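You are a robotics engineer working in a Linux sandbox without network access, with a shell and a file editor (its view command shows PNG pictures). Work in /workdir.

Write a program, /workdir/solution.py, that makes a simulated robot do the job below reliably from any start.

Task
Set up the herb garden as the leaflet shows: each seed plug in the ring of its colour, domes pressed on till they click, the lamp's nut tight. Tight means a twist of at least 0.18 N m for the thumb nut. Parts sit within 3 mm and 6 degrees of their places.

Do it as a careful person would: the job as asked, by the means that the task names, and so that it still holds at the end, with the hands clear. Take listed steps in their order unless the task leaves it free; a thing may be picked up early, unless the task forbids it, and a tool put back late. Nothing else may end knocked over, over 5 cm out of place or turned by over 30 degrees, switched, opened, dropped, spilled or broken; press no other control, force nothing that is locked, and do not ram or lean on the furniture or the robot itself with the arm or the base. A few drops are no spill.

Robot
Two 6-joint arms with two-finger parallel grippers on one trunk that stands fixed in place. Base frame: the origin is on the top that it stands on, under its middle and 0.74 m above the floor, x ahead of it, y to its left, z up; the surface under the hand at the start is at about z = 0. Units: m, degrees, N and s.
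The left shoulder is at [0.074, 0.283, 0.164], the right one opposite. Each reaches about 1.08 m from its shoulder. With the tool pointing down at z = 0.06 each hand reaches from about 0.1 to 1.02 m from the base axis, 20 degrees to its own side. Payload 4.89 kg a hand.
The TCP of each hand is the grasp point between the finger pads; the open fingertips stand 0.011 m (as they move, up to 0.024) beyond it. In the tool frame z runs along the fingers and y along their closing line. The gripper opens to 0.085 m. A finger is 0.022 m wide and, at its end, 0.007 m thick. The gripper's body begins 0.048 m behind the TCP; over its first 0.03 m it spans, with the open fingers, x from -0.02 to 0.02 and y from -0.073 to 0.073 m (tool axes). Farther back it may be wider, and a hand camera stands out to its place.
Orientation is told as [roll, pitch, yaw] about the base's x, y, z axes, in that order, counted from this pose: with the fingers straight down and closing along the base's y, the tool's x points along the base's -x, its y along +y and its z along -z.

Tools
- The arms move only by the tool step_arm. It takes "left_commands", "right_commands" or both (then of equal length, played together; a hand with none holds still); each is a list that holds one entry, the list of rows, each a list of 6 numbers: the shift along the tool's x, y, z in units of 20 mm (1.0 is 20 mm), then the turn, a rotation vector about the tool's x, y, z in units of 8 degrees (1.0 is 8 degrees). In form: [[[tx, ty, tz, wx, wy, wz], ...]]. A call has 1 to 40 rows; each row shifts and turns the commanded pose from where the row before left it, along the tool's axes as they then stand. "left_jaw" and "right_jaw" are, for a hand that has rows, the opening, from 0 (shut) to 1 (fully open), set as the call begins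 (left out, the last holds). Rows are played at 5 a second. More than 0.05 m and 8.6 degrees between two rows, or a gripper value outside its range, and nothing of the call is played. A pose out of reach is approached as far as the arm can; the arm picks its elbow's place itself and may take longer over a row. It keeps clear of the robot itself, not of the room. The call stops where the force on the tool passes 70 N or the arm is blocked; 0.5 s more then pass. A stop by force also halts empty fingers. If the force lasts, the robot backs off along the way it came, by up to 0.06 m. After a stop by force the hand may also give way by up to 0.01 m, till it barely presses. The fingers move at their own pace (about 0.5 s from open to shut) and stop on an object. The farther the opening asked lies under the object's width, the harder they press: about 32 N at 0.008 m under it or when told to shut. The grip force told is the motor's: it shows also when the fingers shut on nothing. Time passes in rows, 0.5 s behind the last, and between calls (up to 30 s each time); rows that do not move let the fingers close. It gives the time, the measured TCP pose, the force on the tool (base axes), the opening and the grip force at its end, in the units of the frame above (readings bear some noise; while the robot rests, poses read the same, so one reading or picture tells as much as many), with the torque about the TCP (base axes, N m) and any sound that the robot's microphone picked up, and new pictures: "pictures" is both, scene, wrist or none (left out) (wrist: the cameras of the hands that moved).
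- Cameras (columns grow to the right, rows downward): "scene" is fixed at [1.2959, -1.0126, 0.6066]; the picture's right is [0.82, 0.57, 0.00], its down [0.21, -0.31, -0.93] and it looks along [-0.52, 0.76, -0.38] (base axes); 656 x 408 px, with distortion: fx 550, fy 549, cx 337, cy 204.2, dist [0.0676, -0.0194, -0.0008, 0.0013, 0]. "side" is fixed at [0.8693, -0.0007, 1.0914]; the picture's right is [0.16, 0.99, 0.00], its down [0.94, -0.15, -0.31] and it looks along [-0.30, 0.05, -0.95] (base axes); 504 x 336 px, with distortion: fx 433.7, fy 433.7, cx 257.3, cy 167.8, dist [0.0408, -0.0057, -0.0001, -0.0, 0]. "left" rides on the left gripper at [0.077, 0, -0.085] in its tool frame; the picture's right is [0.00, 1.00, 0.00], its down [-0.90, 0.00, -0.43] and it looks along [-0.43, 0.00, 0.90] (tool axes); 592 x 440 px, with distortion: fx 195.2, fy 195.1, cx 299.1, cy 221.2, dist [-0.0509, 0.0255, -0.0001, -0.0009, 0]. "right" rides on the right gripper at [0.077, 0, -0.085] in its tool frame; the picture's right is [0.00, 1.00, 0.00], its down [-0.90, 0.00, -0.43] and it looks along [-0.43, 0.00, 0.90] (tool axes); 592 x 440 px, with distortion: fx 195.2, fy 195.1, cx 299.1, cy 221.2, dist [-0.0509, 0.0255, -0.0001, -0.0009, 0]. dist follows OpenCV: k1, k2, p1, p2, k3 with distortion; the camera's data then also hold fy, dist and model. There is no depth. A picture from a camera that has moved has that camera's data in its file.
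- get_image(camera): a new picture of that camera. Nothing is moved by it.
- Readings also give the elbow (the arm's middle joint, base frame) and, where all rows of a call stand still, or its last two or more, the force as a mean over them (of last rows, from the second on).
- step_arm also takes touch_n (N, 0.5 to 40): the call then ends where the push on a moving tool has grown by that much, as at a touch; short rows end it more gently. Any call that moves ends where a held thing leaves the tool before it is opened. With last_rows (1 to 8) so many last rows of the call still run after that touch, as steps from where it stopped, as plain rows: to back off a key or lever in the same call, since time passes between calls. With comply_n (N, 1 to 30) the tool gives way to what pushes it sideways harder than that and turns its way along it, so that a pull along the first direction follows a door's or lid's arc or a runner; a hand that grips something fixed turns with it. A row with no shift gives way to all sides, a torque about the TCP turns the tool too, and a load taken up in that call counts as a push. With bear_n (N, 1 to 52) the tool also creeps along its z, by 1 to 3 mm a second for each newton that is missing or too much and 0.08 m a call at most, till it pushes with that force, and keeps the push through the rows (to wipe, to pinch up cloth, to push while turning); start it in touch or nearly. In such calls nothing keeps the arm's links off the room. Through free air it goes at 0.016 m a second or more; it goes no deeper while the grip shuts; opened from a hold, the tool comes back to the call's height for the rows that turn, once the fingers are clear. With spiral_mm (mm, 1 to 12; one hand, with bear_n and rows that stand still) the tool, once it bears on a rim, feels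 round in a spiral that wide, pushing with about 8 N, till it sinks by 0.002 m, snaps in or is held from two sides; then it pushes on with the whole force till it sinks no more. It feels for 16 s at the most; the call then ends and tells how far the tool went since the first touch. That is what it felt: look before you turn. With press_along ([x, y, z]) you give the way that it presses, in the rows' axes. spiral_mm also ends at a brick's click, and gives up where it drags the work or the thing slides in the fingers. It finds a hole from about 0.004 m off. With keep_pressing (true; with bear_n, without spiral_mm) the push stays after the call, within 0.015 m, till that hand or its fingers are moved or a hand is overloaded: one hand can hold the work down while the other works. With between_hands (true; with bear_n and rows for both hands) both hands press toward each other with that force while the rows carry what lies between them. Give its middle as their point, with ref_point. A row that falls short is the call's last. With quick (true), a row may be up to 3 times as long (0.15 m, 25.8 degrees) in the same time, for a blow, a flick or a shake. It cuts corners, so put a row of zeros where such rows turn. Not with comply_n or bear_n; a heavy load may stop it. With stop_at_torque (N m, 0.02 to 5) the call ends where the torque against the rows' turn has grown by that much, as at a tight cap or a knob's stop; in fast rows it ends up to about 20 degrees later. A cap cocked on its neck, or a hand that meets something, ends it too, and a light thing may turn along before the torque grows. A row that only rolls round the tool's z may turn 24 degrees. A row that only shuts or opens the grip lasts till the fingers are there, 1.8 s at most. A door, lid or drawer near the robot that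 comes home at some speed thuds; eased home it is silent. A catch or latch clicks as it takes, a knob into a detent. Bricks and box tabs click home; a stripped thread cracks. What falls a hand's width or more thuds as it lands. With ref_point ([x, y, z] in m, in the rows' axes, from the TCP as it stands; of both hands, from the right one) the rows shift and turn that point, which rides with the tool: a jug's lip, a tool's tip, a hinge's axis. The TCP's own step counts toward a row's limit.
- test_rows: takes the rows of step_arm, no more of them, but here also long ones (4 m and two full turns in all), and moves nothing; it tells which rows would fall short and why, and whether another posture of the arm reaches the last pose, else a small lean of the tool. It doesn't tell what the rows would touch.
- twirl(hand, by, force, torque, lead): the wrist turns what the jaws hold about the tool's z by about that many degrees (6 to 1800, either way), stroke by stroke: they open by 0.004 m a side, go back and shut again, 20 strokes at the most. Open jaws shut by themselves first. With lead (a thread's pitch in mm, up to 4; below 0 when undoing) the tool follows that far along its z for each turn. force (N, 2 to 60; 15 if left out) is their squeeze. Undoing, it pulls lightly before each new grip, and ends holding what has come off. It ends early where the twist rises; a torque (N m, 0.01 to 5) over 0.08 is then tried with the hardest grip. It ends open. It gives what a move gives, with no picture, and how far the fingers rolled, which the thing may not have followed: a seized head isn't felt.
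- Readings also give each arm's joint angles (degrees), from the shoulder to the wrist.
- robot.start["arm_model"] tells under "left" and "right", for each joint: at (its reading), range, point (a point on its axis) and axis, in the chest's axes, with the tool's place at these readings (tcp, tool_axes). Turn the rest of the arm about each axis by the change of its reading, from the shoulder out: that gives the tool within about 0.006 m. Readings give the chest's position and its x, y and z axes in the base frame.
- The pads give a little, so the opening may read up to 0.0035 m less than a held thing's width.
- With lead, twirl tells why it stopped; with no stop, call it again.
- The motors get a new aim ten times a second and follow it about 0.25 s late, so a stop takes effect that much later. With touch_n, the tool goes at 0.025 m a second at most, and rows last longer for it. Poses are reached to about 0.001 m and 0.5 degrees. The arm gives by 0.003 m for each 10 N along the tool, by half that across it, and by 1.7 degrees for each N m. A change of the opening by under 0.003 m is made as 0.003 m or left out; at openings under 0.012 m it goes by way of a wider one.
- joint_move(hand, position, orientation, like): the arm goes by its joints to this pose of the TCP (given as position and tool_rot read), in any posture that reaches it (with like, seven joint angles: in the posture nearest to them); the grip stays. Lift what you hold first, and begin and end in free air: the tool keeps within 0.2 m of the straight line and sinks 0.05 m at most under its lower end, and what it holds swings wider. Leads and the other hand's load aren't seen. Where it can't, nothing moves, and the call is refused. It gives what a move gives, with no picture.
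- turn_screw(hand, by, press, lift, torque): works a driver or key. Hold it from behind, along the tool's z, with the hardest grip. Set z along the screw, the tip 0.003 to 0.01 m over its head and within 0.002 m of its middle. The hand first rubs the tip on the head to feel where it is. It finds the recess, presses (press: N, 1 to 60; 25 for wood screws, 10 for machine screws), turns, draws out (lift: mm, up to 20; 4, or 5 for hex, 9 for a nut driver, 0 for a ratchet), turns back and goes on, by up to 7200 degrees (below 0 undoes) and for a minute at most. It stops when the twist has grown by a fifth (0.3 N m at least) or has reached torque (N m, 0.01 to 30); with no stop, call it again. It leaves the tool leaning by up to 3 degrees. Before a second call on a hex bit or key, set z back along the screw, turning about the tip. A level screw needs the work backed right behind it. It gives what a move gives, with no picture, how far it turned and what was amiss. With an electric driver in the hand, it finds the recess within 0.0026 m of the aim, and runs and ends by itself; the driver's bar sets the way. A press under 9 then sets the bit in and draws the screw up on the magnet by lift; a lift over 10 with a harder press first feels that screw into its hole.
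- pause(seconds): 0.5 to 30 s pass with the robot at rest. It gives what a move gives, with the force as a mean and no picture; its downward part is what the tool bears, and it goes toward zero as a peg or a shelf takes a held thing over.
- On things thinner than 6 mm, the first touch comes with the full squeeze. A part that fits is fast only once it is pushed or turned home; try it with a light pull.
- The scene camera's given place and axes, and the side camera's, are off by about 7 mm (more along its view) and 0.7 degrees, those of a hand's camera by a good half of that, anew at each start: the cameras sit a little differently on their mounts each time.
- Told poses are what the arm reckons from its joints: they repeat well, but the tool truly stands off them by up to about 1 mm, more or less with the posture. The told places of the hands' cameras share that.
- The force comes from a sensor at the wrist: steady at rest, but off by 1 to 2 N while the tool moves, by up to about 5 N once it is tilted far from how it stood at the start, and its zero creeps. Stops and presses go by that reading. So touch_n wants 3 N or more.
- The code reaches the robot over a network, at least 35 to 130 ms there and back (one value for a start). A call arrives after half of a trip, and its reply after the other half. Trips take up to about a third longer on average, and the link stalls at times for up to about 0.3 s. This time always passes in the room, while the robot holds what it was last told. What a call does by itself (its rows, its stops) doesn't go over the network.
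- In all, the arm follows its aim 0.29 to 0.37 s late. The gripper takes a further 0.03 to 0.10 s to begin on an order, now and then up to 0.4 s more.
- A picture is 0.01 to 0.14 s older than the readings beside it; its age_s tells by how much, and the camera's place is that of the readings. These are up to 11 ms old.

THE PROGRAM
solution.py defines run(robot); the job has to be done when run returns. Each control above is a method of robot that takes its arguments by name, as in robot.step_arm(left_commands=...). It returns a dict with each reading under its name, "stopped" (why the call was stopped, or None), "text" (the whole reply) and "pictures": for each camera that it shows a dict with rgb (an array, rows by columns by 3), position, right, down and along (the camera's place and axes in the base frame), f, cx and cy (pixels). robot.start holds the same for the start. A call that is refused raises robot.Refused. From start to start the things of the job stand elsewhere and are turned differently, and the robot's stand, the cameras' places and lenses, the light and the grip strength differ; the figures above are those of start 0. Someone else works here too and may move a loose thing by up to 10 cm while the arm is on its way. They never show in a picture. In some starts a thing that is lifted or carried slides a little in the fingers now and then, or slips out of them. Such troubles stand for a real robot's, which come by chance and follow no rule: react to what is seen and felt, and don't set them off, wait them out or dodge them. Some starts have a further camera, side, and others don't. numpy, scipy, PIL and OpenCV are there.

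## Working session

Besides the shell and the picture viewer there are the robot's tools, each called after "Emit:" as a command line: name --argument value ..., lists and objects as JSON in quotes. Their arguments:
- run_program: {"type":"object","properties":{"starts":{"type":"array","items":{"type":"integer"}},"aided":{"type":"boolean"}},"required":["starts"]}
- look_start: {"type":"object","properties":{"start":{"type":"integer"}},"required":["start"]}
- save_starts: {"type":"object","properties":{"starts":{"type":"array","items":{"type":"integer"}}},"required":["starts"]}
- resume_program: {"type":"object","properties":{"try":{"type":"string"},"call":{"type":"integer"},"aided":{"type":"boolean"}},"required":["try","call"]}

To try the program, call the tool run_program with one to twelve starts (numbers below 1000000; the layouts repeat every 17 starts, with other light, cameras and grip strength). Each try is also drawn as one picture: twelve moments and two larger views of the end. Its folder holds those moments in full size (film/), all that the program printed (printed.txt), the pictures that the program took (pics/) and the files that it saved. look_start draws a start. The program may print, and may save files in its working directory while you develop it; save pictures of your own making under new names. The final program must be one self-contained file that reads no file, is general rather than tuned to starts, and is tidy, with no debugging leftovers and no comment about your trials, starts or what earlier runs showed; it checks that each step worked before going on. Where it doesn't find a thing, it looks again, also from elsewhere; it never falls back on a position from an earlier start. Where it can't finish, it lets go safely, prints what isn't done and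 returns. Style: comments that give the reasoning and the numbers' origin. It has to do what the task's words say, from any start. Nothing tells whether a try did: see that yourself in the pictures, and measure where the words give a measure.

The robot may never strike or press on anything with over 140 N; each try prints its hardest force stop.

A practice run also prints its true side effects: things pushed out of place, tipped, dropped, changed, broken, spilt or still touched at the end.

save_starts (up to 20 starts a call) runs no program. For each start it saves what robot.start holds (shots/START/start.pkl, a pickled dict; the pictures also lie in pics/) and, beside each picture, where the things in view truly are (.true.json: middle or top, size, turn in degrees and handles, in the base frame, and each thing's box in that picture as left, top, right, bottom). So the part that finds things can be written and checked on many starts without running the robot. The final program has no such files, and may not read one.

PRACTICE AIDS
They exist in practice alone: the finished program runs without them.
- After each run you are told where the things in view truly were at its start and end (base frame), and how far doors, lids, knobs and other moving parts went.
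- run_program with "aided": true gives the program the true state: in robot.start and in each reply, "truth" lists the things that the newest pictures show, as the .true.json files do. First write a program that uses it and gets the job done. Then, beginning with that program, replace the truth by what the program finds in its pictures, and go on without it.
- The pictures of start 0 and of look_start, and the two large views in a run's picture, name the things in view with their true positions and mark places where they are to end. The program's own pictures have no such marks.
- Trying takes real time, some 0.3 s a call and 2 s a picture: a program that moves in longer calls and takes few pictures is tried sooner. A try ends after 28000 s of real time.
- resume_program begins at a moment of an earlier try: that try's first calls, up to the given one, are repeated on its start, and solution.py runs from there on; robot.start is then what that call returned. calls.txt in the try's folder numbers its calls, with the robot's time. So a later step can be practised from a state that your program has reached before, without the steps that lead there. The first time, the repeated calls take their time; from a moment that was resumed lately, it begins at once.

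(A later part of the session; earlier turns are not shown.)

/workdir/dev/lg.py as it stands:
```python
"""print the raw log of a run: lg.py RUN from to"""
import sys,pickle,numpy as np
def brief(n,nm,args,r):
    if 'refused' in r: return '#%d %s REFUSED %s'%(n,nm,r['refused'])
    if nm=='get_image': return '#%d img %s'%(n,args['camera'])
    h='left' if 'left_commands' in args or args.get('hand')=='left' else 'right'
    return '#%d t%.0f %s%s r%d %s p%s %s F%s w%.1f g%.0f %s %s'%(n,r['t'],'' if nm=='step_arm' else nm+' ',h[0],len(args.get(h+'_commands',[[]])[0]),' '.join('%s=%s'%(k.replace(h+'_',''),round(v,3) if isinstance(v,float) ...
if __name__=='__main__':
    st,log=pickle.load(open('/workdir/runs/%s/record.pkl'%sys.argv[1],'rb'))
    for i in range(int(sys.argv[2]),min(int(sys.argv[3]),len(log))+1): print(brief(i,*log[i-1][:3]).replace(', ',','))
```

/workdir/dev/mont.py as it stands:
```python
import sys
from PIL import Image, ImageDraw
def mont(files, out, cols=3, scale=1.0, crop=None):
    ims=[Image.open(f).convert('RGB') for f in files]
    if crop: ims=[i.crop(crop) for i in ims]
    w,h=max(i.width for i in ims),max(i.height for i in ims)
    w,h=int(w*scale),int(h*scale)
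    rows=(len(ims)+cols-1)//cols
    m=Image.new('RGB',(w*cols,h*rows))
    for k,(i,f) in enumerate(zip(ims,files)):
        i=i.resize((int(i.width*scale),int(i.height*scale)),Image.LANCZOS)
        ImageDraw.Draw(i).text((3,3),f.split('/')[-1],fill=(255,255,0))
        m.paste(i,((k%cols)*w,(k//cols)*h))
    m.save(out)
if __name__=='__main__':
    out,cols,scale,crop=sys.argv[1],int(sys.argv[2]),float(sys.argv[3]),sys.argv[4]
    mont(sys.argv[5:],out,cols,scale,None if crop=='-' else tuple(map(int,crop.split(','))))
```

```bash
cd /workdir/dev && python3 lg.py 012_start3 34 60 | cut -c1-150; python3 lg.py 012_start13 1 21 | grep -v img | cut -c1-110; cd ..; python3 dev/mont.py tmp/a.png 2 1.2 - $(ls runs/012_start3/pics/*right.png | tail -4 | head -2) runs/012_start3/film/$(ls runs/012_start3/film | sed -n 10p) runs/012_start3/film/$(ls runs/012_start3/film | sed -n 12p); ls runs/012_start3/film
```

```text
#34 img left
#35 t107 l r18  p[349.5,450.2,379.1] [-0.1,-0.1,0.2] F[0.1,0.1,0.1] w85.1 g0  
#36 t112 r r23 jaw=0.588 p[148.4,-125.6,311.5] [-29.8,0.1,83.0] F[-0.6,0.4,0.0] w50.0 g0  
#37 t117 r r16 touch_n=4 p[185.9,-130.6,246.4] [-29.8,0.1,83.0] F[-1.0,0.8,-0.4] w50.0 g0  
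#38 t119 r r4 jaw=0.0 p[185.6,-130.6,247.2] [-29.9,0.4,83.3] F[-0.8,0.9,2.5] w3.2 g33  
#39 t120 r r2  p[185.4,-131.0,251.4] [-29.6,0.1,83.0] F[-0.7,0.6,-3.7] w2.9 g32  
#40 t121 r r2  p[185.6,-130.9,266.4] [-29.8,-0.1,83.0] F[-0.5,0.6,-3.3] w2.9 g32  
#41 img right
#42 t124 r r13  p[207.9,10.2,266.4] [-30.0,0.0,89.9] F[-1.4,0.4,-3.5] w2.9 g32  
#43 t126 r r7  p[207.4,9.9,247.2] [-30.2,0.4,89.9] F[-2.0,1.5,-0.3] w2.9 g33  
#44 t128 r r3 jaw=0.588 p[207.9,10.2,246.0] [-30.0,-0.2,89.9] F[-1.0,0.9,-0.3] w50.8 g0  
#45 t129 r r4  p[170.3,9.8,312.0] [-30.1,-0.2,89.9] F[-0.8,1.1,-0.2] w50.8 g0  
#46 t134 r r18  p[399.7,-180.5,419.7] [-0.3,-0.1,89.8] F[-0.9,0.3,-0.3] w50.8 g0  
#47 img right
#48 t139 r r18 jaw=0.588 p[171.8,8.3,310.1] [-29.8,-0.3,89.7] F[-0.8,0.8,0.4] w50.4 g0  
#49 t143 r r16 touch_n=4 p[209.4,8.4,245.9] [-29.8,-0.3,89.7] F[-0.5,0.5,0.0] w50.4 g0  
#50 t145 r r4 jaw=0.0 p[209.4,8.3,245.6] [-29.8,-0.1,89.7] F[-1.2,0.9,0.1] w2.9 g32  
#51 t146 r r2  p[209.3,8.8,252.4] [-29.9,-0.1,89.7] F[-1.0,1.2,-2.5] w2.9 g32  
#52 t147 r r2  p[208.8,8.7,266.1] [-30.0,0.0,89.7] F[-1.3,0.7,-3.6] w2.9 g32  
#53 img right
#54 t151 r r13  p[185.3,-130.8,265.8] [-29.8,-0.1,83.2] F[-1.2,1.1,-3.2] w2.9 g32  
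#55 t153 r r6  p[185.7,-130.3,246.4] [-29.9,-0.1,83.2] F[-0.3,1.2,-1.1] w2.9 g33  
#56 t154 r r3 jaw=0.588 p[185.8,-130.3,245.3] [-29.9,-0.1,83.2] F[-0.5,1.3,0.4] w49.7 g0  
#57 t156 r r4  p[148.1,-126.6,310.8] [-29.9,-0.1,83.2] F[-0.6,0.9,-0.6] w49.7 g0  
#58 t160 r r17  p[400.2,-179.4,420.0] [0.1,-0.1,90.0] F[-0.7,0.0,-0.1] w49.7 g0  
#59 img right
#60 t165 r r22  p[350.7,-375.3,379.1] [0.2,-0.1,0.1] F[-0.3,0.0,0.5] w49.7 g0  ['the right upper arm leant on something,up to 6 N']
#1 t6 r r26  p[399.9,-179.6,419.9] [-0.3,-0.1,89.8] F[0.2,0.2,-0.3] w85.3 g0  
#3 t13 r r22  p[350.3,-299.9,379.6] [0.1,0.1,-0.1] F[0.4,0.3,0.6] w85.3 g0  
#4 t17 l r19  p[550.3,150.6,300.1] [0.0,-0.1,79.9] F[0.3,0.3,0.4] w85.3 g0  
#6 t22 l r10  p[699.9,150.0,299.9] [0.0,-0.1,79.9] F[0.4,0.3,0.2] w85.3 g0  
#8 t26 l r15  p[400.4,150.3,299.8] [0.0,-0.1,79.9] F[0.5,0.3,0.1] w85.3 g0  
#10 t31 l r12  p[549.9,300.4,300.2] [0.0,-0.1,79.9] F[0.2,0.6,0.2] w85.3 g0  
#12 t34 l r10  p[700.2,299.9,299.8] [0.0,-0.1,79.9] F[0.0,0.7,0.4] w85.3 g0  
#14 t38 l r15  p[399.6,300.4,300.0] [0.0,-0.1,79.9] F[0.4,0.7,0.1] w85.3 g0  
#16 t41 l r8  p[549.6,350.5,300.3] [0.0,-0.1,79.9] F[0.1,0.3,-0.1] w85.3 g0  
#18 t45 l r10  p[699.4,350.4,299.9] [0.0,-0.1,79.9] F[0.2,0.4,0.2] w85.3 g0  
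#20 t50 l r5  p[699.4,350.4,299.9] [0.0,-0.1,79.9] F[0.0,0.7,0.0] w85.3 g0  
00_0s.png
01_11s.png
02_29s.png
03_39s.png
04_57s.png
05_72s.png
06_90s.png
07_107s.png
08_124s.png
09_134s.png
10_151s.png
11_165s.png
```

View /workdir/tmp/a.png

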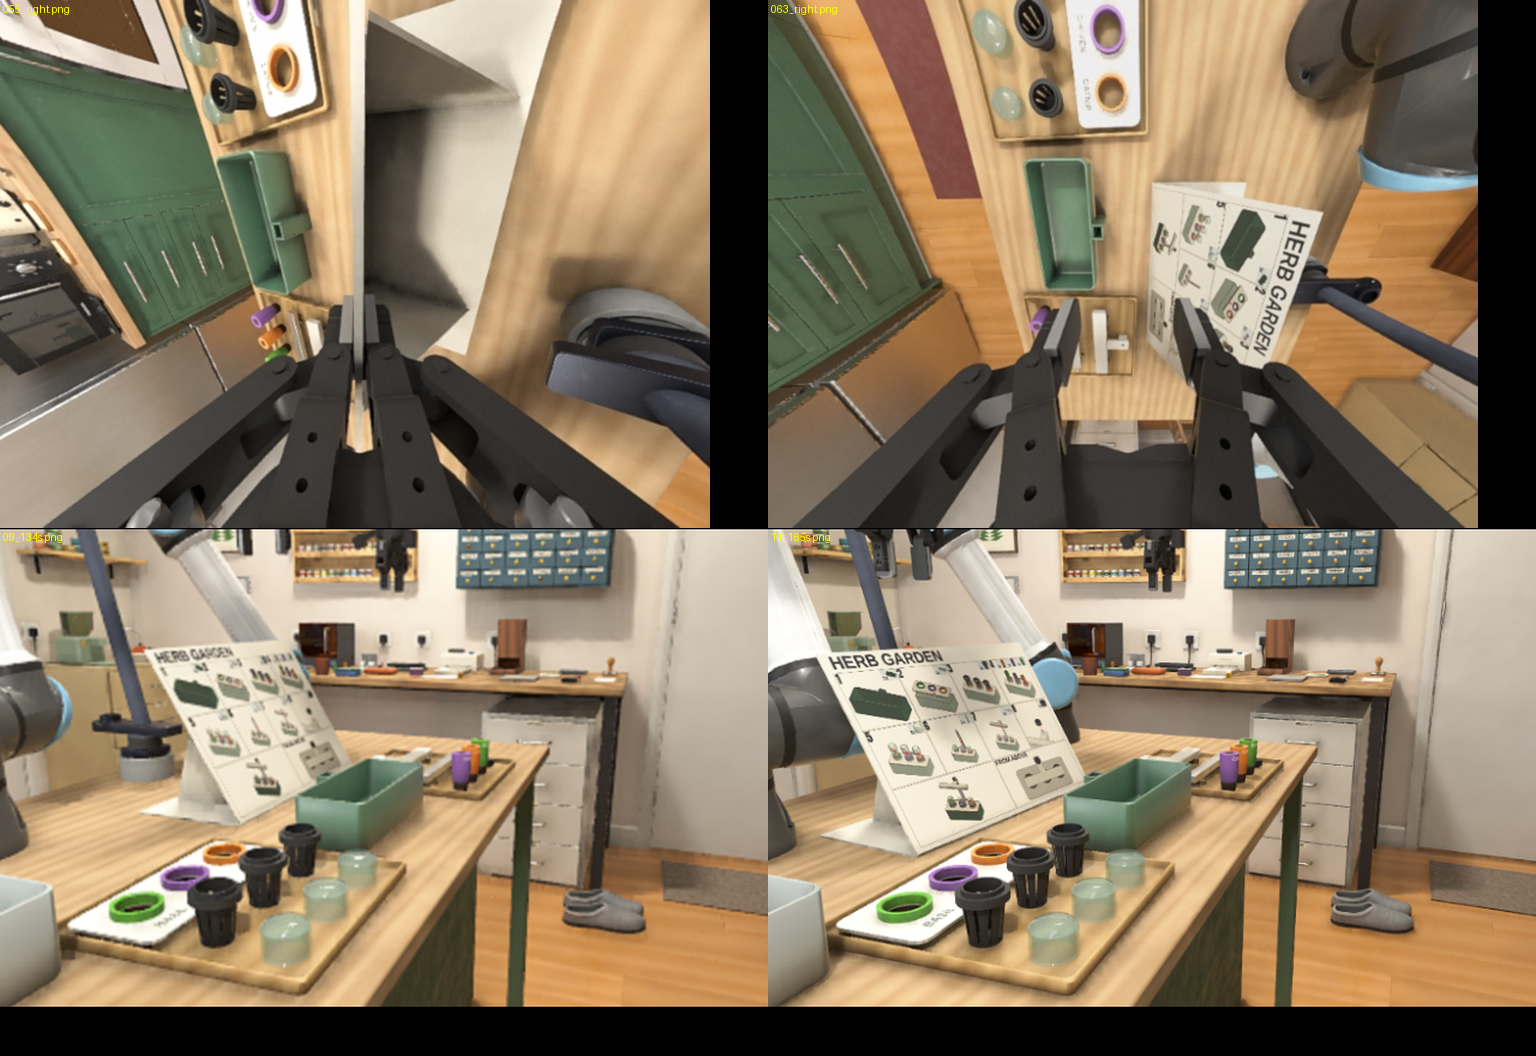

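```bash
cd /workdir; cat build.sh; cat src/1_shapes.py
```

```text
#!/bin/bash
# usage: build.sh [final | extra dev lines]
cd /workdir; cat src/[0-9]_*.py > solution.py
if [ "$1" != final ]; then cat dev/tail.py >> solution.py; echo "$1" >> solution.py; fi
python3 -m py_compile solution.py && wc -l solution.py
"""Set up the herb garden as its leaflet shows.

The leaflet's order is: deck on the tank, baskets in the rings, plugs in the
baskets, domes on the baskets, post in its socket, lamp on the post, thumb nut.

Every part is a small model made of convex pieces. The hand cameras find a part
by its colour and measure it by fitting the model's outline to the edges in the
picture. The fits of the kit leave about half a millimetre, much less than the
cameras are off on their mounts, so each camera is first calibrated on the tank.

Lengths are in metres and angles in degrees, but for the kit's own measures,
which are in millimetres. A pose is a 4 x 4 matrix in the robot's base frame.
"""

import functools
import itertools
from dataclasses import dataclass, replace

import cv2
import numpy as np
from scipy.spatial import ConvexHull
from scipy.spatial.distance import cdist
from scipy.spatial.transform import Rotation

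MM = 0.001
X, Y, Z = np.eye(3)


# ---------------------------------------------------------------- geometry

def unit(vectors):
    return vectors / (np.linalg.norm(vectors, axis=-1, keepdims=True) + 1e-12)


def frame(place=(0, 0, 0), axes=np.eye(3)):
    pose = np.eye(4)
    pose[:3, :3], pose[:3, 3] = axes, place
    return pose


def turn(axis, degrees):
    return frame(axes=cv2.Rodrigues(axis * np.radians(degrees))[0])


def shifted(pose, shift):
    return frame(shift) @ pose


def carry(pose, points):
    """Points given in a frame, as they lie in the frame that the pose is told in."""
    return points @ pose[:3, :3].T + pose[:3, 3]


def relative(base, pose):
    return np.linalg.solve(base, pose)


def turn_of(pose):
    """The pose's turn as a rotation vector in degrees."""
    return Rotation.from_matrix(pose[:3, :3]).as_rotvec(degrees=True)


def twist(amounts, pivot, axes=np.eye(3)):
    """The motion by three shifts along the axes and three turns (rad) about them at the pivot."""
    spin = cv2.Rodrigues(axes @ amounts[3:])[0]
    return frame(pivot + axes @ amounts[:3] - spin @ pivot, spin)


def angle(a, b):
    return np.degrees(np.arccos(np.clip(unit(a) @ unit(b), -1, 1)))


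def heading(pose):
    return np.degrees(np.arctan2(pose[1, 0], pose[0, 0]))


def upright(pose, height):
    return frame((*pose[:2, 3], height)) @ turn(Z, heading(pose))


# ------------------------------------------------------------------ models

def lathe(*profile, x=0.0, y=0.0):
    """Corners of a round body, from (radius, height) pairs in millimetres."""
    around = np.linspace(0, 2 * np.pi, 32, endpoint=False)
    # A polygon of 32 sides lies 0.3 % inside its circle on average.
    ring = 1.003 * np.c_[np.cos(around), np.sin(around), 0 * around]
    return MM * np.vstack([r * ring + (x, y, z) for r, z in profile])


def block(xs, ys, zs, corner=0.0):
    """Corners of a box given in millimetres, its upright edges rounded by `corner`."""
    rim = [(x - np.sign(np.cos(a)) * corner + corner * np.cos(a),
            y - np.sign(np.sin(a)) * corner + corner * np.sin(a))
           for a in np.radians(np.arange(9, 360, 18))
           for x, y in [(xs[int(np.cos(a) > 0)], ys[int(np.sin(a) > 0)])]]
    return MM * np.unique([(x, y, z) for x, y in rim for z in zs], axis=0)


class Solid:
    """A convex body. Its outline shows where `colour` ends (None: any edge may be it)."""

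    facing = None
    side = 1

    def __init__(self, points, colour=None, drawn=True):
        self.points, self.colour, self.drawn = points, colour, drawn
        self.planes = np.unique(ConvexHull(points).equations.round(6), axis=0)
        self.middle = (points.min(0) + points.max(0)) / 2
        self.radius = np.linalg.norm(points - self.middle, axis=1).max()


class Face:
    """A flat convex patch on a part. With side -1 it is a hole in `colour`."""

    drawn = True

    def __init__(self, points, colour=None, facing=Z, side=1):
        self.points, self.colour, self.facing, self.side = points, colour, facing, side


def white_box(xs, ys, zs, ways=(Z,)):
    """White plastic shows its colour only on the face that is up, so each face stands alone."""
    points = block(xs, ys, zs)
    faces = [Face(points[np.isclose(points @ way, (points @ way).max())], "white", way)
             for way in ways]
    return [Solid(points, "white", drawn=False), *faces]


@dataclass(eq=False)
class Kind:
    """What a part looks like, how it can lie and how it is handled (millimetres, degrees)."""

    name: str
    colour: str
    pieces: list
    rests: tuple = ((X, 0),)        # the turns from upright in which it can lie
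    spins: tuple = (0,)             # turns about its z that leave it the same
    grip: tuple = (0, 0, 0)         # the middle of the band that the pads take
    closings: tuple = ()            # (way, width) in which the pads may close on it
    reach: float = 0.0              # how far the fingertips go beyond the grip
    leans: tuple = (0,)             # of the tool against its z; above 0 the camera is uppermost
    entry: float = 0.0              # height over its seat at which it can first touch
    play: float = 0.0               # it is home if it stops no higher than this over its seat
    wobble: float = 0.3             # how far it can lean in its seat
    squeeze: float = 85.0           # the jaws are told to close so far under its width

    def __post_init__(self):
        self.solids = [piece for piece in self.pieces if isinstance(piece, Solid)]
        self.centres = np.array([solid.middle for solid in self.solids])
        self.radii = np.array([solid.radius for solid in self.solids])
        self.points = np.vstack([solid.points for solid in self.solids])
        self.middle = (self.points.min(0) + self.points.max(0)) / 2
        self.radius = np.linalg.norm(self.points - self.middle, axis=1).max()
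        self.round = self.spins is ANY_SPIN


ANY_SPIN = tuple(range(0, 360, 15))
RING_PITCH, RING_Y = 80, 6
RINGS = {"green": -RING_PITCH, "purple": 0, "orange": RING_PITCH}
SOCKET_Y = 66.3


def all_round(width):
    return tuple((turn(Z, spin)[:3, 0], width) for spin in ANY_SPIN)


# All measures are the kit's own. A part's origin is at its foot; x runs along
# the row of rings, and y points to the back, where the post's socket is.
TANK = Kind("tank", "tank", [
    # Its foot is lost in its own shadow, so only the rims are drawn.
    Solid(block((-130, 130), (-55, 55), (0, 75), 15.5), "tank", drawn=False),
    Solid(block((-15, 15), (55, 77.5), (0, 74)), "tank", drawn=False),
    Face(block((-130, 130), (-55, 55), (75,), 15.5), "tank"),
    Face(block((-125.9, 125.9), (-50.9, 50.9), (75,), 11.4)),
    Face(block((-15, 15), (55, 77.5), (74,)), "tank"),
    Face(block((-11.8, 11.8), (SOCKET_Y - 7.8, SOCKET_Y + 7.8), (74,))),
])

# The pads can take the deck only by its middle ring: the plate is wider than the jaws open.
DECK = Kind("deck", "white", [
    Solid(block((-125, 125), (-50, 50), (0, 7), 8), drawn=False),
    Solid(block((-130, 130), (-55, 55), (7, 11), 12), "white", drawn=False),
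    Face(block((-130, 130), (-55, 55), (11,), 12), "white"),
    *[piece for colour, x in RINGS.items() for piece in (
        Solid(lathe((27, 11), (27, 21), x=x, y=RING_Y), colour),
        Face(lathe((21.5, 21), x=x, y=RING_Y), colour, side=-1))],
], grip=(0, RING_Y, 17), closings=all_round(54), reach=5.2, leans=(0, 12, 22), entry=7, play=2.5)

# Its fingertips meet the ring 5 mm before its flange does; the cone guides it the rest of the way.
BASKET = Kind("basket", "dark", [
    Solid(lathe((15, 0), (20.5, 45)), "dark"),
    Solid(lathe((26, 45), (26, 54)), "dark"),
    Solid(lathe((20.5, 54), (20.5, 59)), "dark"),
], rests=((X, 0), (X, 77), (X, 180)), spins=ANY_SPIN, grip=(0, 0, 49.5), closings=all_round(52),
    reach=9.5, leans=(0, 15, 28, 40, -35), entry=45, play=8)

# Plants are spoilt by a hard grip: 5 mm under the width gives 18 N instead of 32.
PLUGS = {colour: Kind(f"{colour} plug", colour, [
    Solid(lathe((11.5, 0), (13, 11))),
    Solid(lathe((13.5, 11), (17.6, 46), (17.6, 70)), colour),
    Face(lathe((9, 70)), colour, side=-1),
], rests=((X, 0), (X, 83), (X, 180)), spins=ANY_SPIN, grip=(0, 0, 63), closings=all_round(35.2),
    reach=7, leans=(0, 15, 28, -40), entry=55, play=4, squeeze=5) for colour in RINGS}

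DOME = Kind("dome", "clear", [
    Solid(lathe((23.2, 0), (23.8, 30), (21.5, 33.2), (8, 35.7)), "clear"),
], rests=((X, 0), (X, 90), (X, 180)), spins=ANY_SPIN, grip=(0, 0, 20), closings=all_round(48),
    reach=8.5, leans=(0, 15, 28, 40, -45), entry=20, play=6.5)

# It lies flat and has to stand. Taken aslant, the tool leans 60 degrees to pick
# it and 30 to set it, and the post's upper end passes beside the palm.
POST = Kind("post", "white", [
    *white_box((-10.8, 10.8), (-6.9, 6.9), (0, 205), (X, Y, Z, -X, -Y, -Z)),
    Solid(lathe((2.7, 205), (2.7, 227)), "metal"),
], rests=((X, 90), (Y, 90)), spins=(0, 180), grip=(0, 0, 141),
    closings=((X, 22), (-X, 22), (Y, 14), (-Y, 14)), reach=13, leans=(-30, -42, -54),
    entry=50, play=4, wobble=1)

# Its origin is under the hole for the post's stud. It droops till the nut is tight.
LAMP = Kind("lamp", "white", [
    *white_box((-109.5, 109.5), (-77.6, -43.2), (12, 28)),
    *white_box((-15.4, 15.4), (-43.2, 15.3), (16, 25)),
    Solid(block((-15.4, 15.4), (-11.4, 11.4), (0, 16)), drawn=False),
    Face(lathe((3.7, 25)), "white", side=-1),
], grip=(0, -28.6, 20.5), closings=((X, 30.8), (-X, 30.8)), reach=11, leans=(0, 15),
    entry=38, play=3, wobble=4)

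# Started on the stud it stands 6 mm over its seat, which is six turns of the thread.
NUT = Kind("nut", "dark", [
    Solid(lathe((8, 0), (8, 4)), drawn=False),
    Solid(lathe((14.6, 4), (14.6, 16)), "dark"),
], rests=((X, 0), (X, 90)), spins=ANY_SPIN, grip=(0, 0, 10), closings=all_round(29),
    reach=6, leans=(0, -45), entry=14, play=9)

# An A3 sheet on a stand, leaning back by 30 degrees; its origin is under its lower edge.
SHEET = MM * np.array([(x, 148.5 * up, 7 + 257 * up) for x in np.linspace(-210, 210, 22)
                       for up in np.linspace(0, 1, 12)])
LEAFLET = Kind("leaflet", "paper", [
    Solid(np.vstack([SHEET, block((-210, 210), (0, 150), (0,))]), "paper", drawn=False),
    Face(SHEET[[0, 11, -12, -1]], "paper", unit(np.array([0, -257, 148.5]))),
])

# The leaflet's steps: the part's name and kind, what takes it, and its seat in that one's frame.
STEPS = [
    ("deck", DECK, "tank", (0, 0, 68)),
    *[(f"{colour} basket", BASKET, "deck", (x, RING_Y, -24)) for colour, x in RINGS.items()],
    *[(f"{colour} plug", PLUGS[colour], f"{colour} basket", (0, 0, 4)) for colour in RINGS],
    *[(f"{colour} dome", DOME, f"{colour} basket", (0, 0, 54)) for colour in RINGS],
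    ("post", POST, "tank", (0, SOCKET_Y, 25)),
    ("lamp", LAMP, "post", (0, 0, 189)),
    ("thumb nut", NUT, "lamp", (0, 0, 24.5)),
]

# How many there are of each kind. Large things come first, so that once found
# they can be left out of the search for small ones of like colour.
KIT = {DECK: 1, LAMP: 1, POST: 1, BASKET: 3, **dict.fromkeys(PLUGS.values(), 1), NUT: 1, DOME: 3}


@dataclass(eq=False)
class Thing:
    kind: Kind
    pose: np.ndarray

    @property
    def middle(self):
        return carry(self.pose, self.kind.middle)

    @property
    def points(self):
        return carry(self.pose, self.kind.points)

    @property
    def foot(self):
        return self.points[:, 2].min()

    @property
    def top(self):
        return self.points[:, 2].max()

    @property
    def tilt(self):
        return angle(self.pose[:3, 2], Z)

    def solids(self):
        return [(solid, self.pose) for solid in self.kind.solids]


def gap(first, second, far=0.03):
    """How far apart two things are at least, up to `far`; below 0 they may overlap.

    Two convex bodies are as far apart as their shadows on any line: tried are
    their faces' normals and the lines across the axes of both.
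    """
    there = relative(first.pose, second.pose)
    ours, theirs = first.kind.solids, second.kind.solids
    apart = cdist(first.kind.centres, carry(there, second.kind.centres))
    close = np.argwhere(apart - first.kind.radii[:, None] - second.kind.radii < far)
    for i, j in close:
        across = np.cross(np.eye(3)[:, None], there[:3, :3].T).reshape(-1, 3)
        across = unit(across[np.linalg.norm(across, axis=1) > 0.01])
        lines = np.vstack([ours[i].planes[:, :3], -theirs[j].planes[:, :3] @ there[:3, :3].T,
                           across, -across]).T
        far = min(far, ((carry(there, theirs[j].points) @ lines).min(0)
                        - (ours[i].points @ lines).max(0)).max())
    return far


def fingertip(opening):
    """How far the tips stand beyond the TCP: they swing on 57.5 mm links, from 11 mm when open."""
    return np.sqrt(0.0575 ** 2 - (opening / 2 - 0.0055) ** 2) - 0.033


def hand(tool, opening):
    return Thing(gripper(round(opening / MM)), tool)


@functools.cache
def gripper(millimetres):
    """The hand at this opening, in the tool's frame: palm, body, camera, pads and knuckles."""
    half, tip = millimetres / 2, fingertip(millimetres * MM) / MM
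    pieces = [Solid(block((-22, 22), (-38, 38), (-100, -54))),
              Solid(lathe((40, -100), (40, -200))),
              Solid(block((-56, -25), (-22, 22), (-120, -84))),
              Solid(block((64, 106), (-16, 16), (-120, -80)))]
    pad = [(11, half, tip), (11, half + 7, tip), (11, half, tip - 38), (11, half + 11, tip - 38)]
    knuckle = [(19.5, half + 2, tip - 44), (19.5, half + 14, tip - 38), (19.5, half + 31, tip - 52),
               (19.5, 62, -94), (19.5, 5, -88)]
    for outline, side in itertools.product((pad, knuckle), (1, -1)):
        pieces.append(Solid(MM * np.array([(s * x, side * y, z) for x, y, z in outline
                                           for s in (1, -1)])))
    return Kind("hand", None, pieces)
```

```bash
cd /workdir; cat src/2_vision.py
```

```text
# ------------------------------------------------------------------ vision

def ramp(values, start, end):
    return np.clip((values - start) / (end - start), 0, 1)


def colour_maps(rgb):
    """How much each pixel looks like each of the kit's colours, from 0 to 1.

    The table's wood fills much of every picture, so it serves as the white
    balance and the light meter. After that white plastic is neutral, and hue is
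    told by u = log(green / red) and v = log(blue / green): wood (-0.16, -0.27),
    tank (0.25, -0.2), green (0.4, -0.75), purple (-0.3, 0.45), dome on wood (0.03, -0.13).
    """
    pixels = cv2.GaussianBlur(rgb.astype(np.float32), (0, 0), 0.7) + 4
    r, g, b = pixels[::3, ::3].reshape(-1, 3).T
    wood = (abs(np.log(g / r) + 0.17) < 0.12) & (abs(np.log(b / g) + 0.28) < 0.11) & (g > 70)
    usual = np.array([1.17, 1.0, 0.76])
    level = np.median(np.c_[r, g, b][wood], axis=0) if wood.mean() > 0.02 else 170 * usual
    r, g, b = cv2.split(pixels * (usual / level).astype(np.float32))
    u, v = np.log(g / r), np.log(b / g)
    green = ramp(u - v, 0.5, 0.85) * ramp(u, 0.0, 0.15)
    tank = ramp(u, 0.04, 0.15) * (1 - ramp(u - v, 0.7, 1.0))
    top, low = np.maximum(np.maximum(r, g), b), np.minimum(np.minimum(r, g), b)
    plain = ramp(u - v, 0.35, 0.2) * ramp(v - u, 0.3, 0.15) * ramp(g, 0.5, 0.8)
    return {
        "green": green,
        "tank": tank,
        "purple": ramp(v - u, 0.1, 0.45),
        # Wood grows redder in the shade; orange is redder still at any brightness.
        "orange": ramp(0.44 * g - u - v, 0.98, 1.1) * ramp(u, -0.15, -0.25) * ramp(g, 0.25, 0.35),
        "white": ramp(v, -0.17, -0.06) * plain,
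        "paper": ramp(v, -0.24, -0.16) * ramp(u, -0.14, -0.08) * plain,
        # Shadow on wood keeps the wood's hue; black plastic is neutral.
        "dark": ramp(top + 1.5 * (top - low), 0.95, 0.7) * (1 - tank * ramp(g, 0.15, 0.3))
        * np.maximum(ramp(v, -0.32, -0.2), ramp(g, 0.22, 0.15)),
        "metal": ramp(v, -0.26, -0.15) * ramp(u, 0.15, 0.05),
        "clear": ramp(u, -0.12, -0.02) * ramp(u, 0.25, 0.15) * ramp(g, 0.4, 0.7),
    }


def sample(image, pixels):
    pixels = pixels.astype(np.float32)
    return cv2.remap(image, pixels[..., 0], pixels[..., 1], cv2.INTER_LINEAR)


class Camera:
    """How a hand camera sits on its tool: as told at the start, and as calibrated."""

    def __init__(self, picture, tool):
        axes = Rotation.from_matrix(np.c_[picture["right"], picture["down"], picture["along"]])
        self.told = self.mount = relative(tool, frame(picture["position"], axes.as_matrix()))


class View:
    """One picture of a hand camera, with the hand as it stood in it."""

    def __init__(self, picture, camera, tool, opening):
        self.picture, self.camera, self.f = picture, camera, picture["f"]
        self.hand = hand(tool, opening)
        self.size = np.array(picture["rgb"].shape[1::-1])
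        self.lab = cv2.cvtColor(picture["rgb"].astype(np.float32) / 255, cv2.COLOR_RGB2Lab)
        self.maps = colour_maps(picture["rgb"])

    @property
    def pose(self):
        return self.hand.pose @ self.camera.mount

    @property
    def eye(self):
        return self.pose[:3, 3]

    def project(self, points):
        """Pixels of these points by OpenCV's lens model; far off for points out of sight."""
        picture, local = self.picture, (points - self.eye) @ self.pose[:3, :3]
        x, y = (local[..., i] / np.maximum(local[..., 2], 1e-4) for i in (0, 1))
        k1, k2, p1, p2, k3 = picture.get("dist", np.zeros(5))
        r2 = np.minimum(x * x + y * y, 4.5)     # the model holds only as far as the corners
        radial = 1 + r2 * (k1 + r2 * (k2 + r2 * k3))
        tilt = 2 * (p1 * y + p2 * x).clip(-0.05, 0.05)
        return np.stack([self.f * (x * (radial + tilt) + p2 * r2) + picture["cx"],
                         picture.get("fy", self.f) * (y * (radial + tilt) + p1 * r2) + picture["cy"]],
                        axis=-1).clip(-1e4, 1e4)

    def shows(self, points, border=5):
        pixels = self.project(points)
        return ((pixels > border) & (pixels < self.size - border)).all(-1)

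    def first_hit(self, points, solids, margin=0.0):
        """Along the rays through these points: the distance to the nearest solid and its colour."""
        eye = self.eye
        rays = unit(points - eye)
        nearest, colours = np.full(len(rays), np.inf), np.full(len(rays), None)
        for solid, pose in solids:
            middle = carry(pose, solid.middle) - eye
            near = np.flatnonzero(middle @ middle - (rays @ middle).clip(0) ** 2
                                  < (solid.radius + 2 * margin) ** 2)
            normals = solid.planes[:, :3] @ pose[:3, :3].T
            outside = normals @ (eye - pose[:3, 3]) + solid.planes[:, 3] - margin
            if not len(near) or outside.max() < 0:      # the camera's own housing hides nothing
                continue
            slope = rays[near] @ normals.T
            cross = -outside / np.where(abs(slope) < 1e-9, 1e-9, slope)
            enter = np.where(slope < -1e-9, cross, 0).max(1)
            leave = np.where(slope < -1e-9, np.inf, cross).min(1)
            hit = (enter < leave) & (enter < nearest[near])
            nearest[near[hit]], colours[near[hit]] = enter[hit], solid.colour
        return nearest, colours


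def silhouette(points, eye, step):
    """Points `step` radians apart round a convex body's outline, and the way out at each."""
    along = unit(points.mean(0) - eye)
    across = unit(np.cross(along, np.eye(3)[np.argmin(abs(along))]))
    depth = (points - eye) @ along
    if depth.min() < 0.005:
        return np.empty((0, 3)), np.empty((0, 3))
    flat = (points - eye) @ np.c_[across, np.cross(along, across)] / depth[:, None]
    order = cv2.convexHull(flat.astype(np.float32) * 1000, returnPoints=False).ravel()
    corners = points[np.r_[order, order[0]]]
    way = np.r_[0, np.cumsum(np.linalg.norm(np.diff(unit(corners - eye), axis=0), axis=1))]
    count = max(12, int(way[-1] / step))
    at = np.interp((np.arange(count) + 0.5) * way[-1] / count, way, np.arange(len(way)))
    side = np.minimum(at.astype(int), len(order) - 1)
    edges = corners[side + 1] - corners[side]
    outline = corners[side] + (at - side)[:, None] * edges
    out = unit(np.cross(edges, outline - eye))
    return outline, out * np.sign(((outline - points.mean(0)) * out).sum(1))[:, None]


def contours(things, view, step):
    """For each piece that shows: it, its outline, the way out of its colour, and that colour."""
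    eye = view.eye
    for thing in things:
        for piece in thing.kind.pieces:
            if not piece.drawn:
                continue
            points, colour = carry(thing.pose, piece.points), piece.colour
            if piece.facing is not None:
                facing = thing.pose[:3, :3] @ piece.facing
                if facing @ unit(eye - points.mean(0)) < 0.12:
                    continue
                if colour == "white" and facing[2] < 0.6:   # a side takes the table's tint
                    colour = None
            outline, out = silhouette(points, eye, step)
            if len(outline):
                yield (piece, thing.pose), outline, out * piece.side, colour


def clear_contours(things, view, others):
    """The parts of the outlines that nothing hides and that stand against another colour."""
    solids = [s for thing in (*things, *others) if thing.kind is not DOME for s in thing.solids()]
    for (piece, pose), points, out, colour in contours(things, view, 2.5 / view.f):
        distance = np.linalg.norm(points - view.eye, axis=1)
        aside = out * (2 * distance / view.f)[:, None]
        rest = [(s, at) for s, at in solids if not (s is piece and at is pose)]
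        inner, _ = view.first_hit(points - aside, rest)
        outer, behind = view.first_hit(points + aside, rest)
        fingers, _ = view.first_hit(points, view.hand.solids(), margin=1.5 * MM)
        # Rays two pixels aside meet the part's own faces a little nearer than the edge is.
        keep = np.minimum(inner, outer) > 0.975 * distance
        keep &= (fingers > distance) & view.shows(points)
        if colour is not None and piece.side > 0:
            keep &= behind != colour
        if keep.any():
            yield points[keep], out[keep], colour


def find_edges(view, points, out, colour, reach):
    """How many pixels farther out the edge lies at each point, and how much it is to be believed.

    1 is an edge where the colour ends, 0.5 a clear one whose colour is lost to glare or shade.
    """
    size = (np.linalg.norm(points - view.eye, axis=1) / view.f)[:, None]
    start = view.project(points)
    across = view.project(points + size * out) - start
    along = view.project(points + size * np.cross(out, unit(points - view.eye))) - start
    steps = np.arange(-reach - 2, reach + 2.01, 1 / 3)
    lines = start[:, None] + steps[:, None] * across[:, None]
    profile = sum(sample(view.lab, lines + k * along[:, None]) for k in (-1, 0, 1)) / 3
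    # Colour steps are taken over 4/3 pixel, the colour on either side 2 pixels off.
    change = np.linalg.norm(profile[:, 8:-4] - profile[:, 4:-8], axis=2)
    steps = steps[6:-6]
    fitting = np.ones_like(change)
    if colour is not None:
        like = sample(view.maps[colour], lines)
        fitting = (like[:, :-12] - 0.75 * like[:, 12:]).clip(0.01)
    peaks = np.zeros(change.shape, bool)
    peaks[:, 1:-1] = (change[:, 1:-1] >= change[:, :-2]) & (change[:, 1:-1] > change[:, 2:])
    worth = peaks * np.sqrt(change) * fitting * np.exp(-0.5 * (steps / reach) ** 2)
    best = np.arange(len(points)), worth.argmax(1)
    weight = (change - 0.6 * change[best][:, None]).clip(0) * (abs(steps - steps[best[1], None]) < 1.4)
    # Grain makes steps of up to about 3 units of Lab.
    belief = np.where(fitting[best] > 0.15, change[best] > 3, 0.5 * (change[best] > 6)) * peaks[best]
    return (weight * steps).sum(1) / (weight.sum(1) + 1e-9), belief


def motion_rows(points, pull, pivot, axes):
    """Pixels that each edge point moves for each of the six amounts of twist()."""
    return np.c_[pull @ axes, np.cross(points - pivot, pull) @ axes]


def observe(things, view, others, reach):
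    """Edge points, their pixels per metre outward, their offsets, and the belief in each."""
    rows = [(np.empty((0, 3)), np.empty((0, 3)), np.empty(0), np.empty(0))]
    for points, out, colour in clear_contours(things, view, others):
        pull = out * (view.f / np.linalg.norm(points - view.eye, axis=1))[:, None]
        rows.append((points, pull, *find_edges(view, points, out, colour, reach)))
    return [np.concatenate(column) for column in zip(*rows)]


def agreement(things, view, others):
    """The share of the outline that the picture bears out to a pixel; 0 if little of it shows.

    Pieces, and the sides of a piece, count by the root of their length, since it
    is the small ones (stud, socket, a bar's ends) that tell what and where a thing
    is. An edge of no known colour says less than one with a colour.
    """
    borne_out = total = 0
    for points, out, colour in clear_contours(things, view, others):
        offsets, belief = find_edges(view, points, out, colour, 2)
        weight = np.sqrt(len(points)) * (1 if colour else 0.3)
        alike = (out @ out.T > 0.9).sum(1)
        borne_out += weight * np.average(belief * ramp(abs(offsets), 1.5, 0.9), weights=alike ** -0.5)
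        total += weight
    return borne_out / max(total, 4)


def spread(shift, lift, tilt, spin):
    """How far a pose may be off: sideways and up in millimetres, tilt and spin in degrees."""
    return np.r_[MM * np.array([shift, shift, lift]), np.radians([tilt, tilt, spin])] + 1e-7


def fit(things, views, others, doubt, reaches=(6, 4, 2, 2), about=None, camera=None):
    """Move the things as one body till their outlines lie on the edges in all the views.

    `doubt` is how far off their pose may be, along and about the axes of the
    frame `about` (the base's axes at their middle if left out). With `camera`,
    its mount is solved as well. Returns the agreement in the view where it is worst.
    """
    about = frame(things[0].middle) if about is None else about
    pivot, axes = about[:3, 3], about[:3, :3]
    # Mounts are off by some 5 mm and 0.5 degrees. Blur and bevels make a thing
    # look up to a pixel fatter or thinner, which must not be taken for nearer or farther.
    mount = spread(0, 0, 0, 0) if camera is None else spread(6, 6, 0.6, 0.6)
    doubt = np.r_[doubt, mount, np.full(len(views), 0.6)]
    total = np.zeros(len(doubt))
    for reach in reaches:
        rows, offsets = [], []
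        for view, fatter in zip(views, np.eye(len(views))):
            points, pull, offset, belief = observe(things, view, others, reach)
            found = belief == 1
            rows.append(np.c_[motion_rows(points, pull, pivot, axes),
                              -motion_rows(points, pull, view.eye, view.pose[:3, :3]),
                              np.tile(fatter, (len(points), 1))][found] * doubt)
            offsets.append(offset[found])
        rows, offsets, step = np.vstack(rows), np.concatenate(offsets), np.zeros(len(doubt))
        # Neighbouring points err alike, so each counts as good to a pixel only.
        for scale in (reach, reach / 2, reach / 4, reach / 5):
            weighted = rows.T / (1 + ((offsets - rows @ step) / scale) ** 2)
            step = np.linalg.solve(weighted @ rows + np.eye(len(doubt)), weighted @ offsets - total)
        total[:12] += step[:12]
        motion = twist((step * doubt)[:6], pivot, axes)
        pivot = carry(motion, pivot)
        for thing in things:
            thing.pose = motion @ thing.pose
        if camera is not None:
            camera.mount = camera.mount @ twist((step * doubt)[6:12], np.zeros(3))
    return min(agreement(things, view, others) for view in views)


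def in_plain_sight(thing, view, others):
    """Whether the view shows enough of the thing, from steeply enough, to judge it by."""
    points = thing.points
    solids = [s for other in (view.hand, *others) if other.kind is not DOME for s in other.solids()]
    free = view.first_hit(points, solids)[0] > np.linalg.norm(points - view.eye, axis=1) - 3 * MM
    inside = view.shows(points)
    return inside.mean() > 0.8 and (inside & free).mean() > 0.55 and angle(
        view.eye - thing.middle, Z) < 52


class Plan:
    """A picture laid flat on a level plane, where a thing that slides keeps its looks."""

    CELL = 2.5 * MM
    HALF = 0.55

    def __init__(self, view, height, others):
        self.view, self.height, self.others, self.maps = view, height, others, {}
        self.corner = view.eye[:2] - self.HALF
        steps = np.arange(0, 2 * self.HALF, self.CELL)
        x, y = np.meshgrid(self.corner[0] + steps, self.corner[1] + steps)
        self.points = np.dstack([x, y, np.full_like(x, height)])
        self.pixels = view.project(self.points)

    def map(self, colour):
        """That colour's map, less the hand and the known things that have the same colour."""
        if colour not in self.maps:
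            alike = ("white", "paper", "clear") if colour in ("white", "clear") else (colour,)
            solids = self.view.hand.solids() + [s for thing in self.others for s in thing.solids()
                                                if s[0].colour in alike]
            coarse = self.points[1::3, 1::3]
            depth, _ = self.view.first_hit(coarse.reshape(-1, 3), solids, margin=4 * MM)
            free = np.isinf(depth).reshape(coarse.shape[:2]).astype(np.float32)
            self.maps[colour] = (sample(self.view.maps[colour], self.pixels)
                                 * cv2.resize(free, self.points.shape[:2]))
        return self.maps[colour]

    def cells(self, points):
        """The cells in which these points show, and how much the plane magnifies them."""
        eye = self.view.eye
        scale = (eye[2] - self.height) / np.maximum(eye[2] - points[:, 2:], 0.02)
        return (eye[:2] + (points[:, :2] - eye[:2]) * scale - self.corner) / self.CELL, scale

    def blobs(self, kind, count):
        """Places where there is a patch of this kind's colour and about its size."""
        patch, size = self.map(kind.colour), kind.radius / self.CELL
        shrunk = cv2.resize(patch, None, fx=0.5, fy=0.5, interpolation=cv2.INTER_AREA)
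        # The surround counts so much that the edge of a wide area, such as the floor, scores 0.
        standing_out = (cv2.GaussianBlur(shrunk, (0, 0), size / 10)
                        - 1.7 * cv2.GaussianBlur(shrunk, (0, 0), size / 2))
        places = self.points[::2, ::2]
        standing_out *= within_reach(places)
        for _ in range(count):
            row, column = np.unravel_index(standing_out.argmax(), standing_out.shape)
            if standing_out[row, column] < 0.06:
                return
            yield places[row, column, :2]
            cv2.circle(standing_out, (int(column), int(row)), int(size / 2) + 1, 0, -1)

    def match(self, guesses, radius):
        """Slide each guess (a list of things) by up to `radius` to where its colours stand out most.

        Returns (contrast, shift) for each.
        """
        band = np.clip(guesses[0][0].kind.radius / 14, 3.5 * MM, 9 * MM)
        steps = np.arange(-radius, radius + 1e-6, max(0.8 * band, radius / 14))
        shifts = np.array([(x, y) for x in steps for y in steps if np.hypot(x, y) < 1.1 * radius])
        soft, results = {}, []
        for things in guesses:
            total, count = np.zeros(len(shifts)), 8
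            step = 1.5 * band / np.linalg.norm(things[0].middle - self.view.eye)
            for _, points, out, colour in contours(things, self.view, step):
                if colour is None:
                    continue
                if colour not in soft:
                    soft[colour] = cv2.GaussianBlur(self.map(colour), (0, 0), 0.6 * band / self.CELL)
                for sign in (1, -1):
                    cells, scale = self.cells(points - sign * band * out)
                    total += sign * sample(soft[colour],
                                           cells + shifts[:, None] * scale / self.CELL).sum(1)
                count += len(points)
            results.append((total.max() / count, np.r_[shifts[total.argmax()], 0]))
        return results


def within_reach(places):
    """The part of the table before the robot that the hands can work on from above."""
    return (places[..., 0] > 0.1) & (places[..., 0] < 0.85) & (abs(places[..., 1]) < 0.7)


def ways_to_lie(kind, place, floor):
    """The kind at this place in each of its rests, in steps of turn that move its ends by 2 cm."""
    step = np.clip(np.degrees(0.02 / kind.radius), 8, 30)
    for axis, tilt in kind.rests:
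        spins = [0] if kind.round and tilt % 180 == 0 else np.arange(0, 360, step)
        for spin in spins:
            thing = Thing(kind, turn(Z, spin) @ turn(axis, tilt))
            thing.pose[:3, 3] = *(place - thing.middle[:2]), floor - thing.foot
            yield thing


def search(kind, view, others, floor, least=0.6):
    """Poses in which this kind fits the view when it lies at about that height, the surest first.

    One thing may turn up in several, as from afar it looks much the same either way up.
    """
    plan = Plan(view, next(ways_to_lie(kind, np.zeros(2), floor)).middle[2], others)
    found = []
    for place in plan.blobs(kind, 4 if kind.radius > 0.1 else 8):
        guesses = list(ways_to_lie(kind, place, floor))
        matches = plan.match([[thing] for thing in guesses], max(0.7 * kind.radius, 0.02))
        ranked = sorted(zip(matches, guesses), key=lambda pair: -pair[0][0])
        tried = []
        for (contrast, shift), thing in ranked:
            if contrast < max(0.2, 0.65 * ranked[0][0][0]) or len(tried) == 5:
                break
            # The next step of turn leads to the same fit; other ways round deserve their own.
            axes = (2,) if kind.round else (0, 2)
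            if any(all(angle(thing.pose[:3, i], pose[:3, i]) < 50 for i in axes) for pose in tried):
                continue
            tried.append(thing.pose)
            thing.pose = shifted(thing.pose, shift)
            sure = fit([thing], [view], others, spread(20, 4, 1, 15), reaches=(8, 6, 4, 2, 2))
            if sure >= least and within_reach(thing.middle) and view.shows(thing.points).mean() > 0.6:
                found.append((sure + 0.3 * contrast, thing))
    return [thing for _, thing in sorted(found, key=lambda pair: -pair[0])]
```

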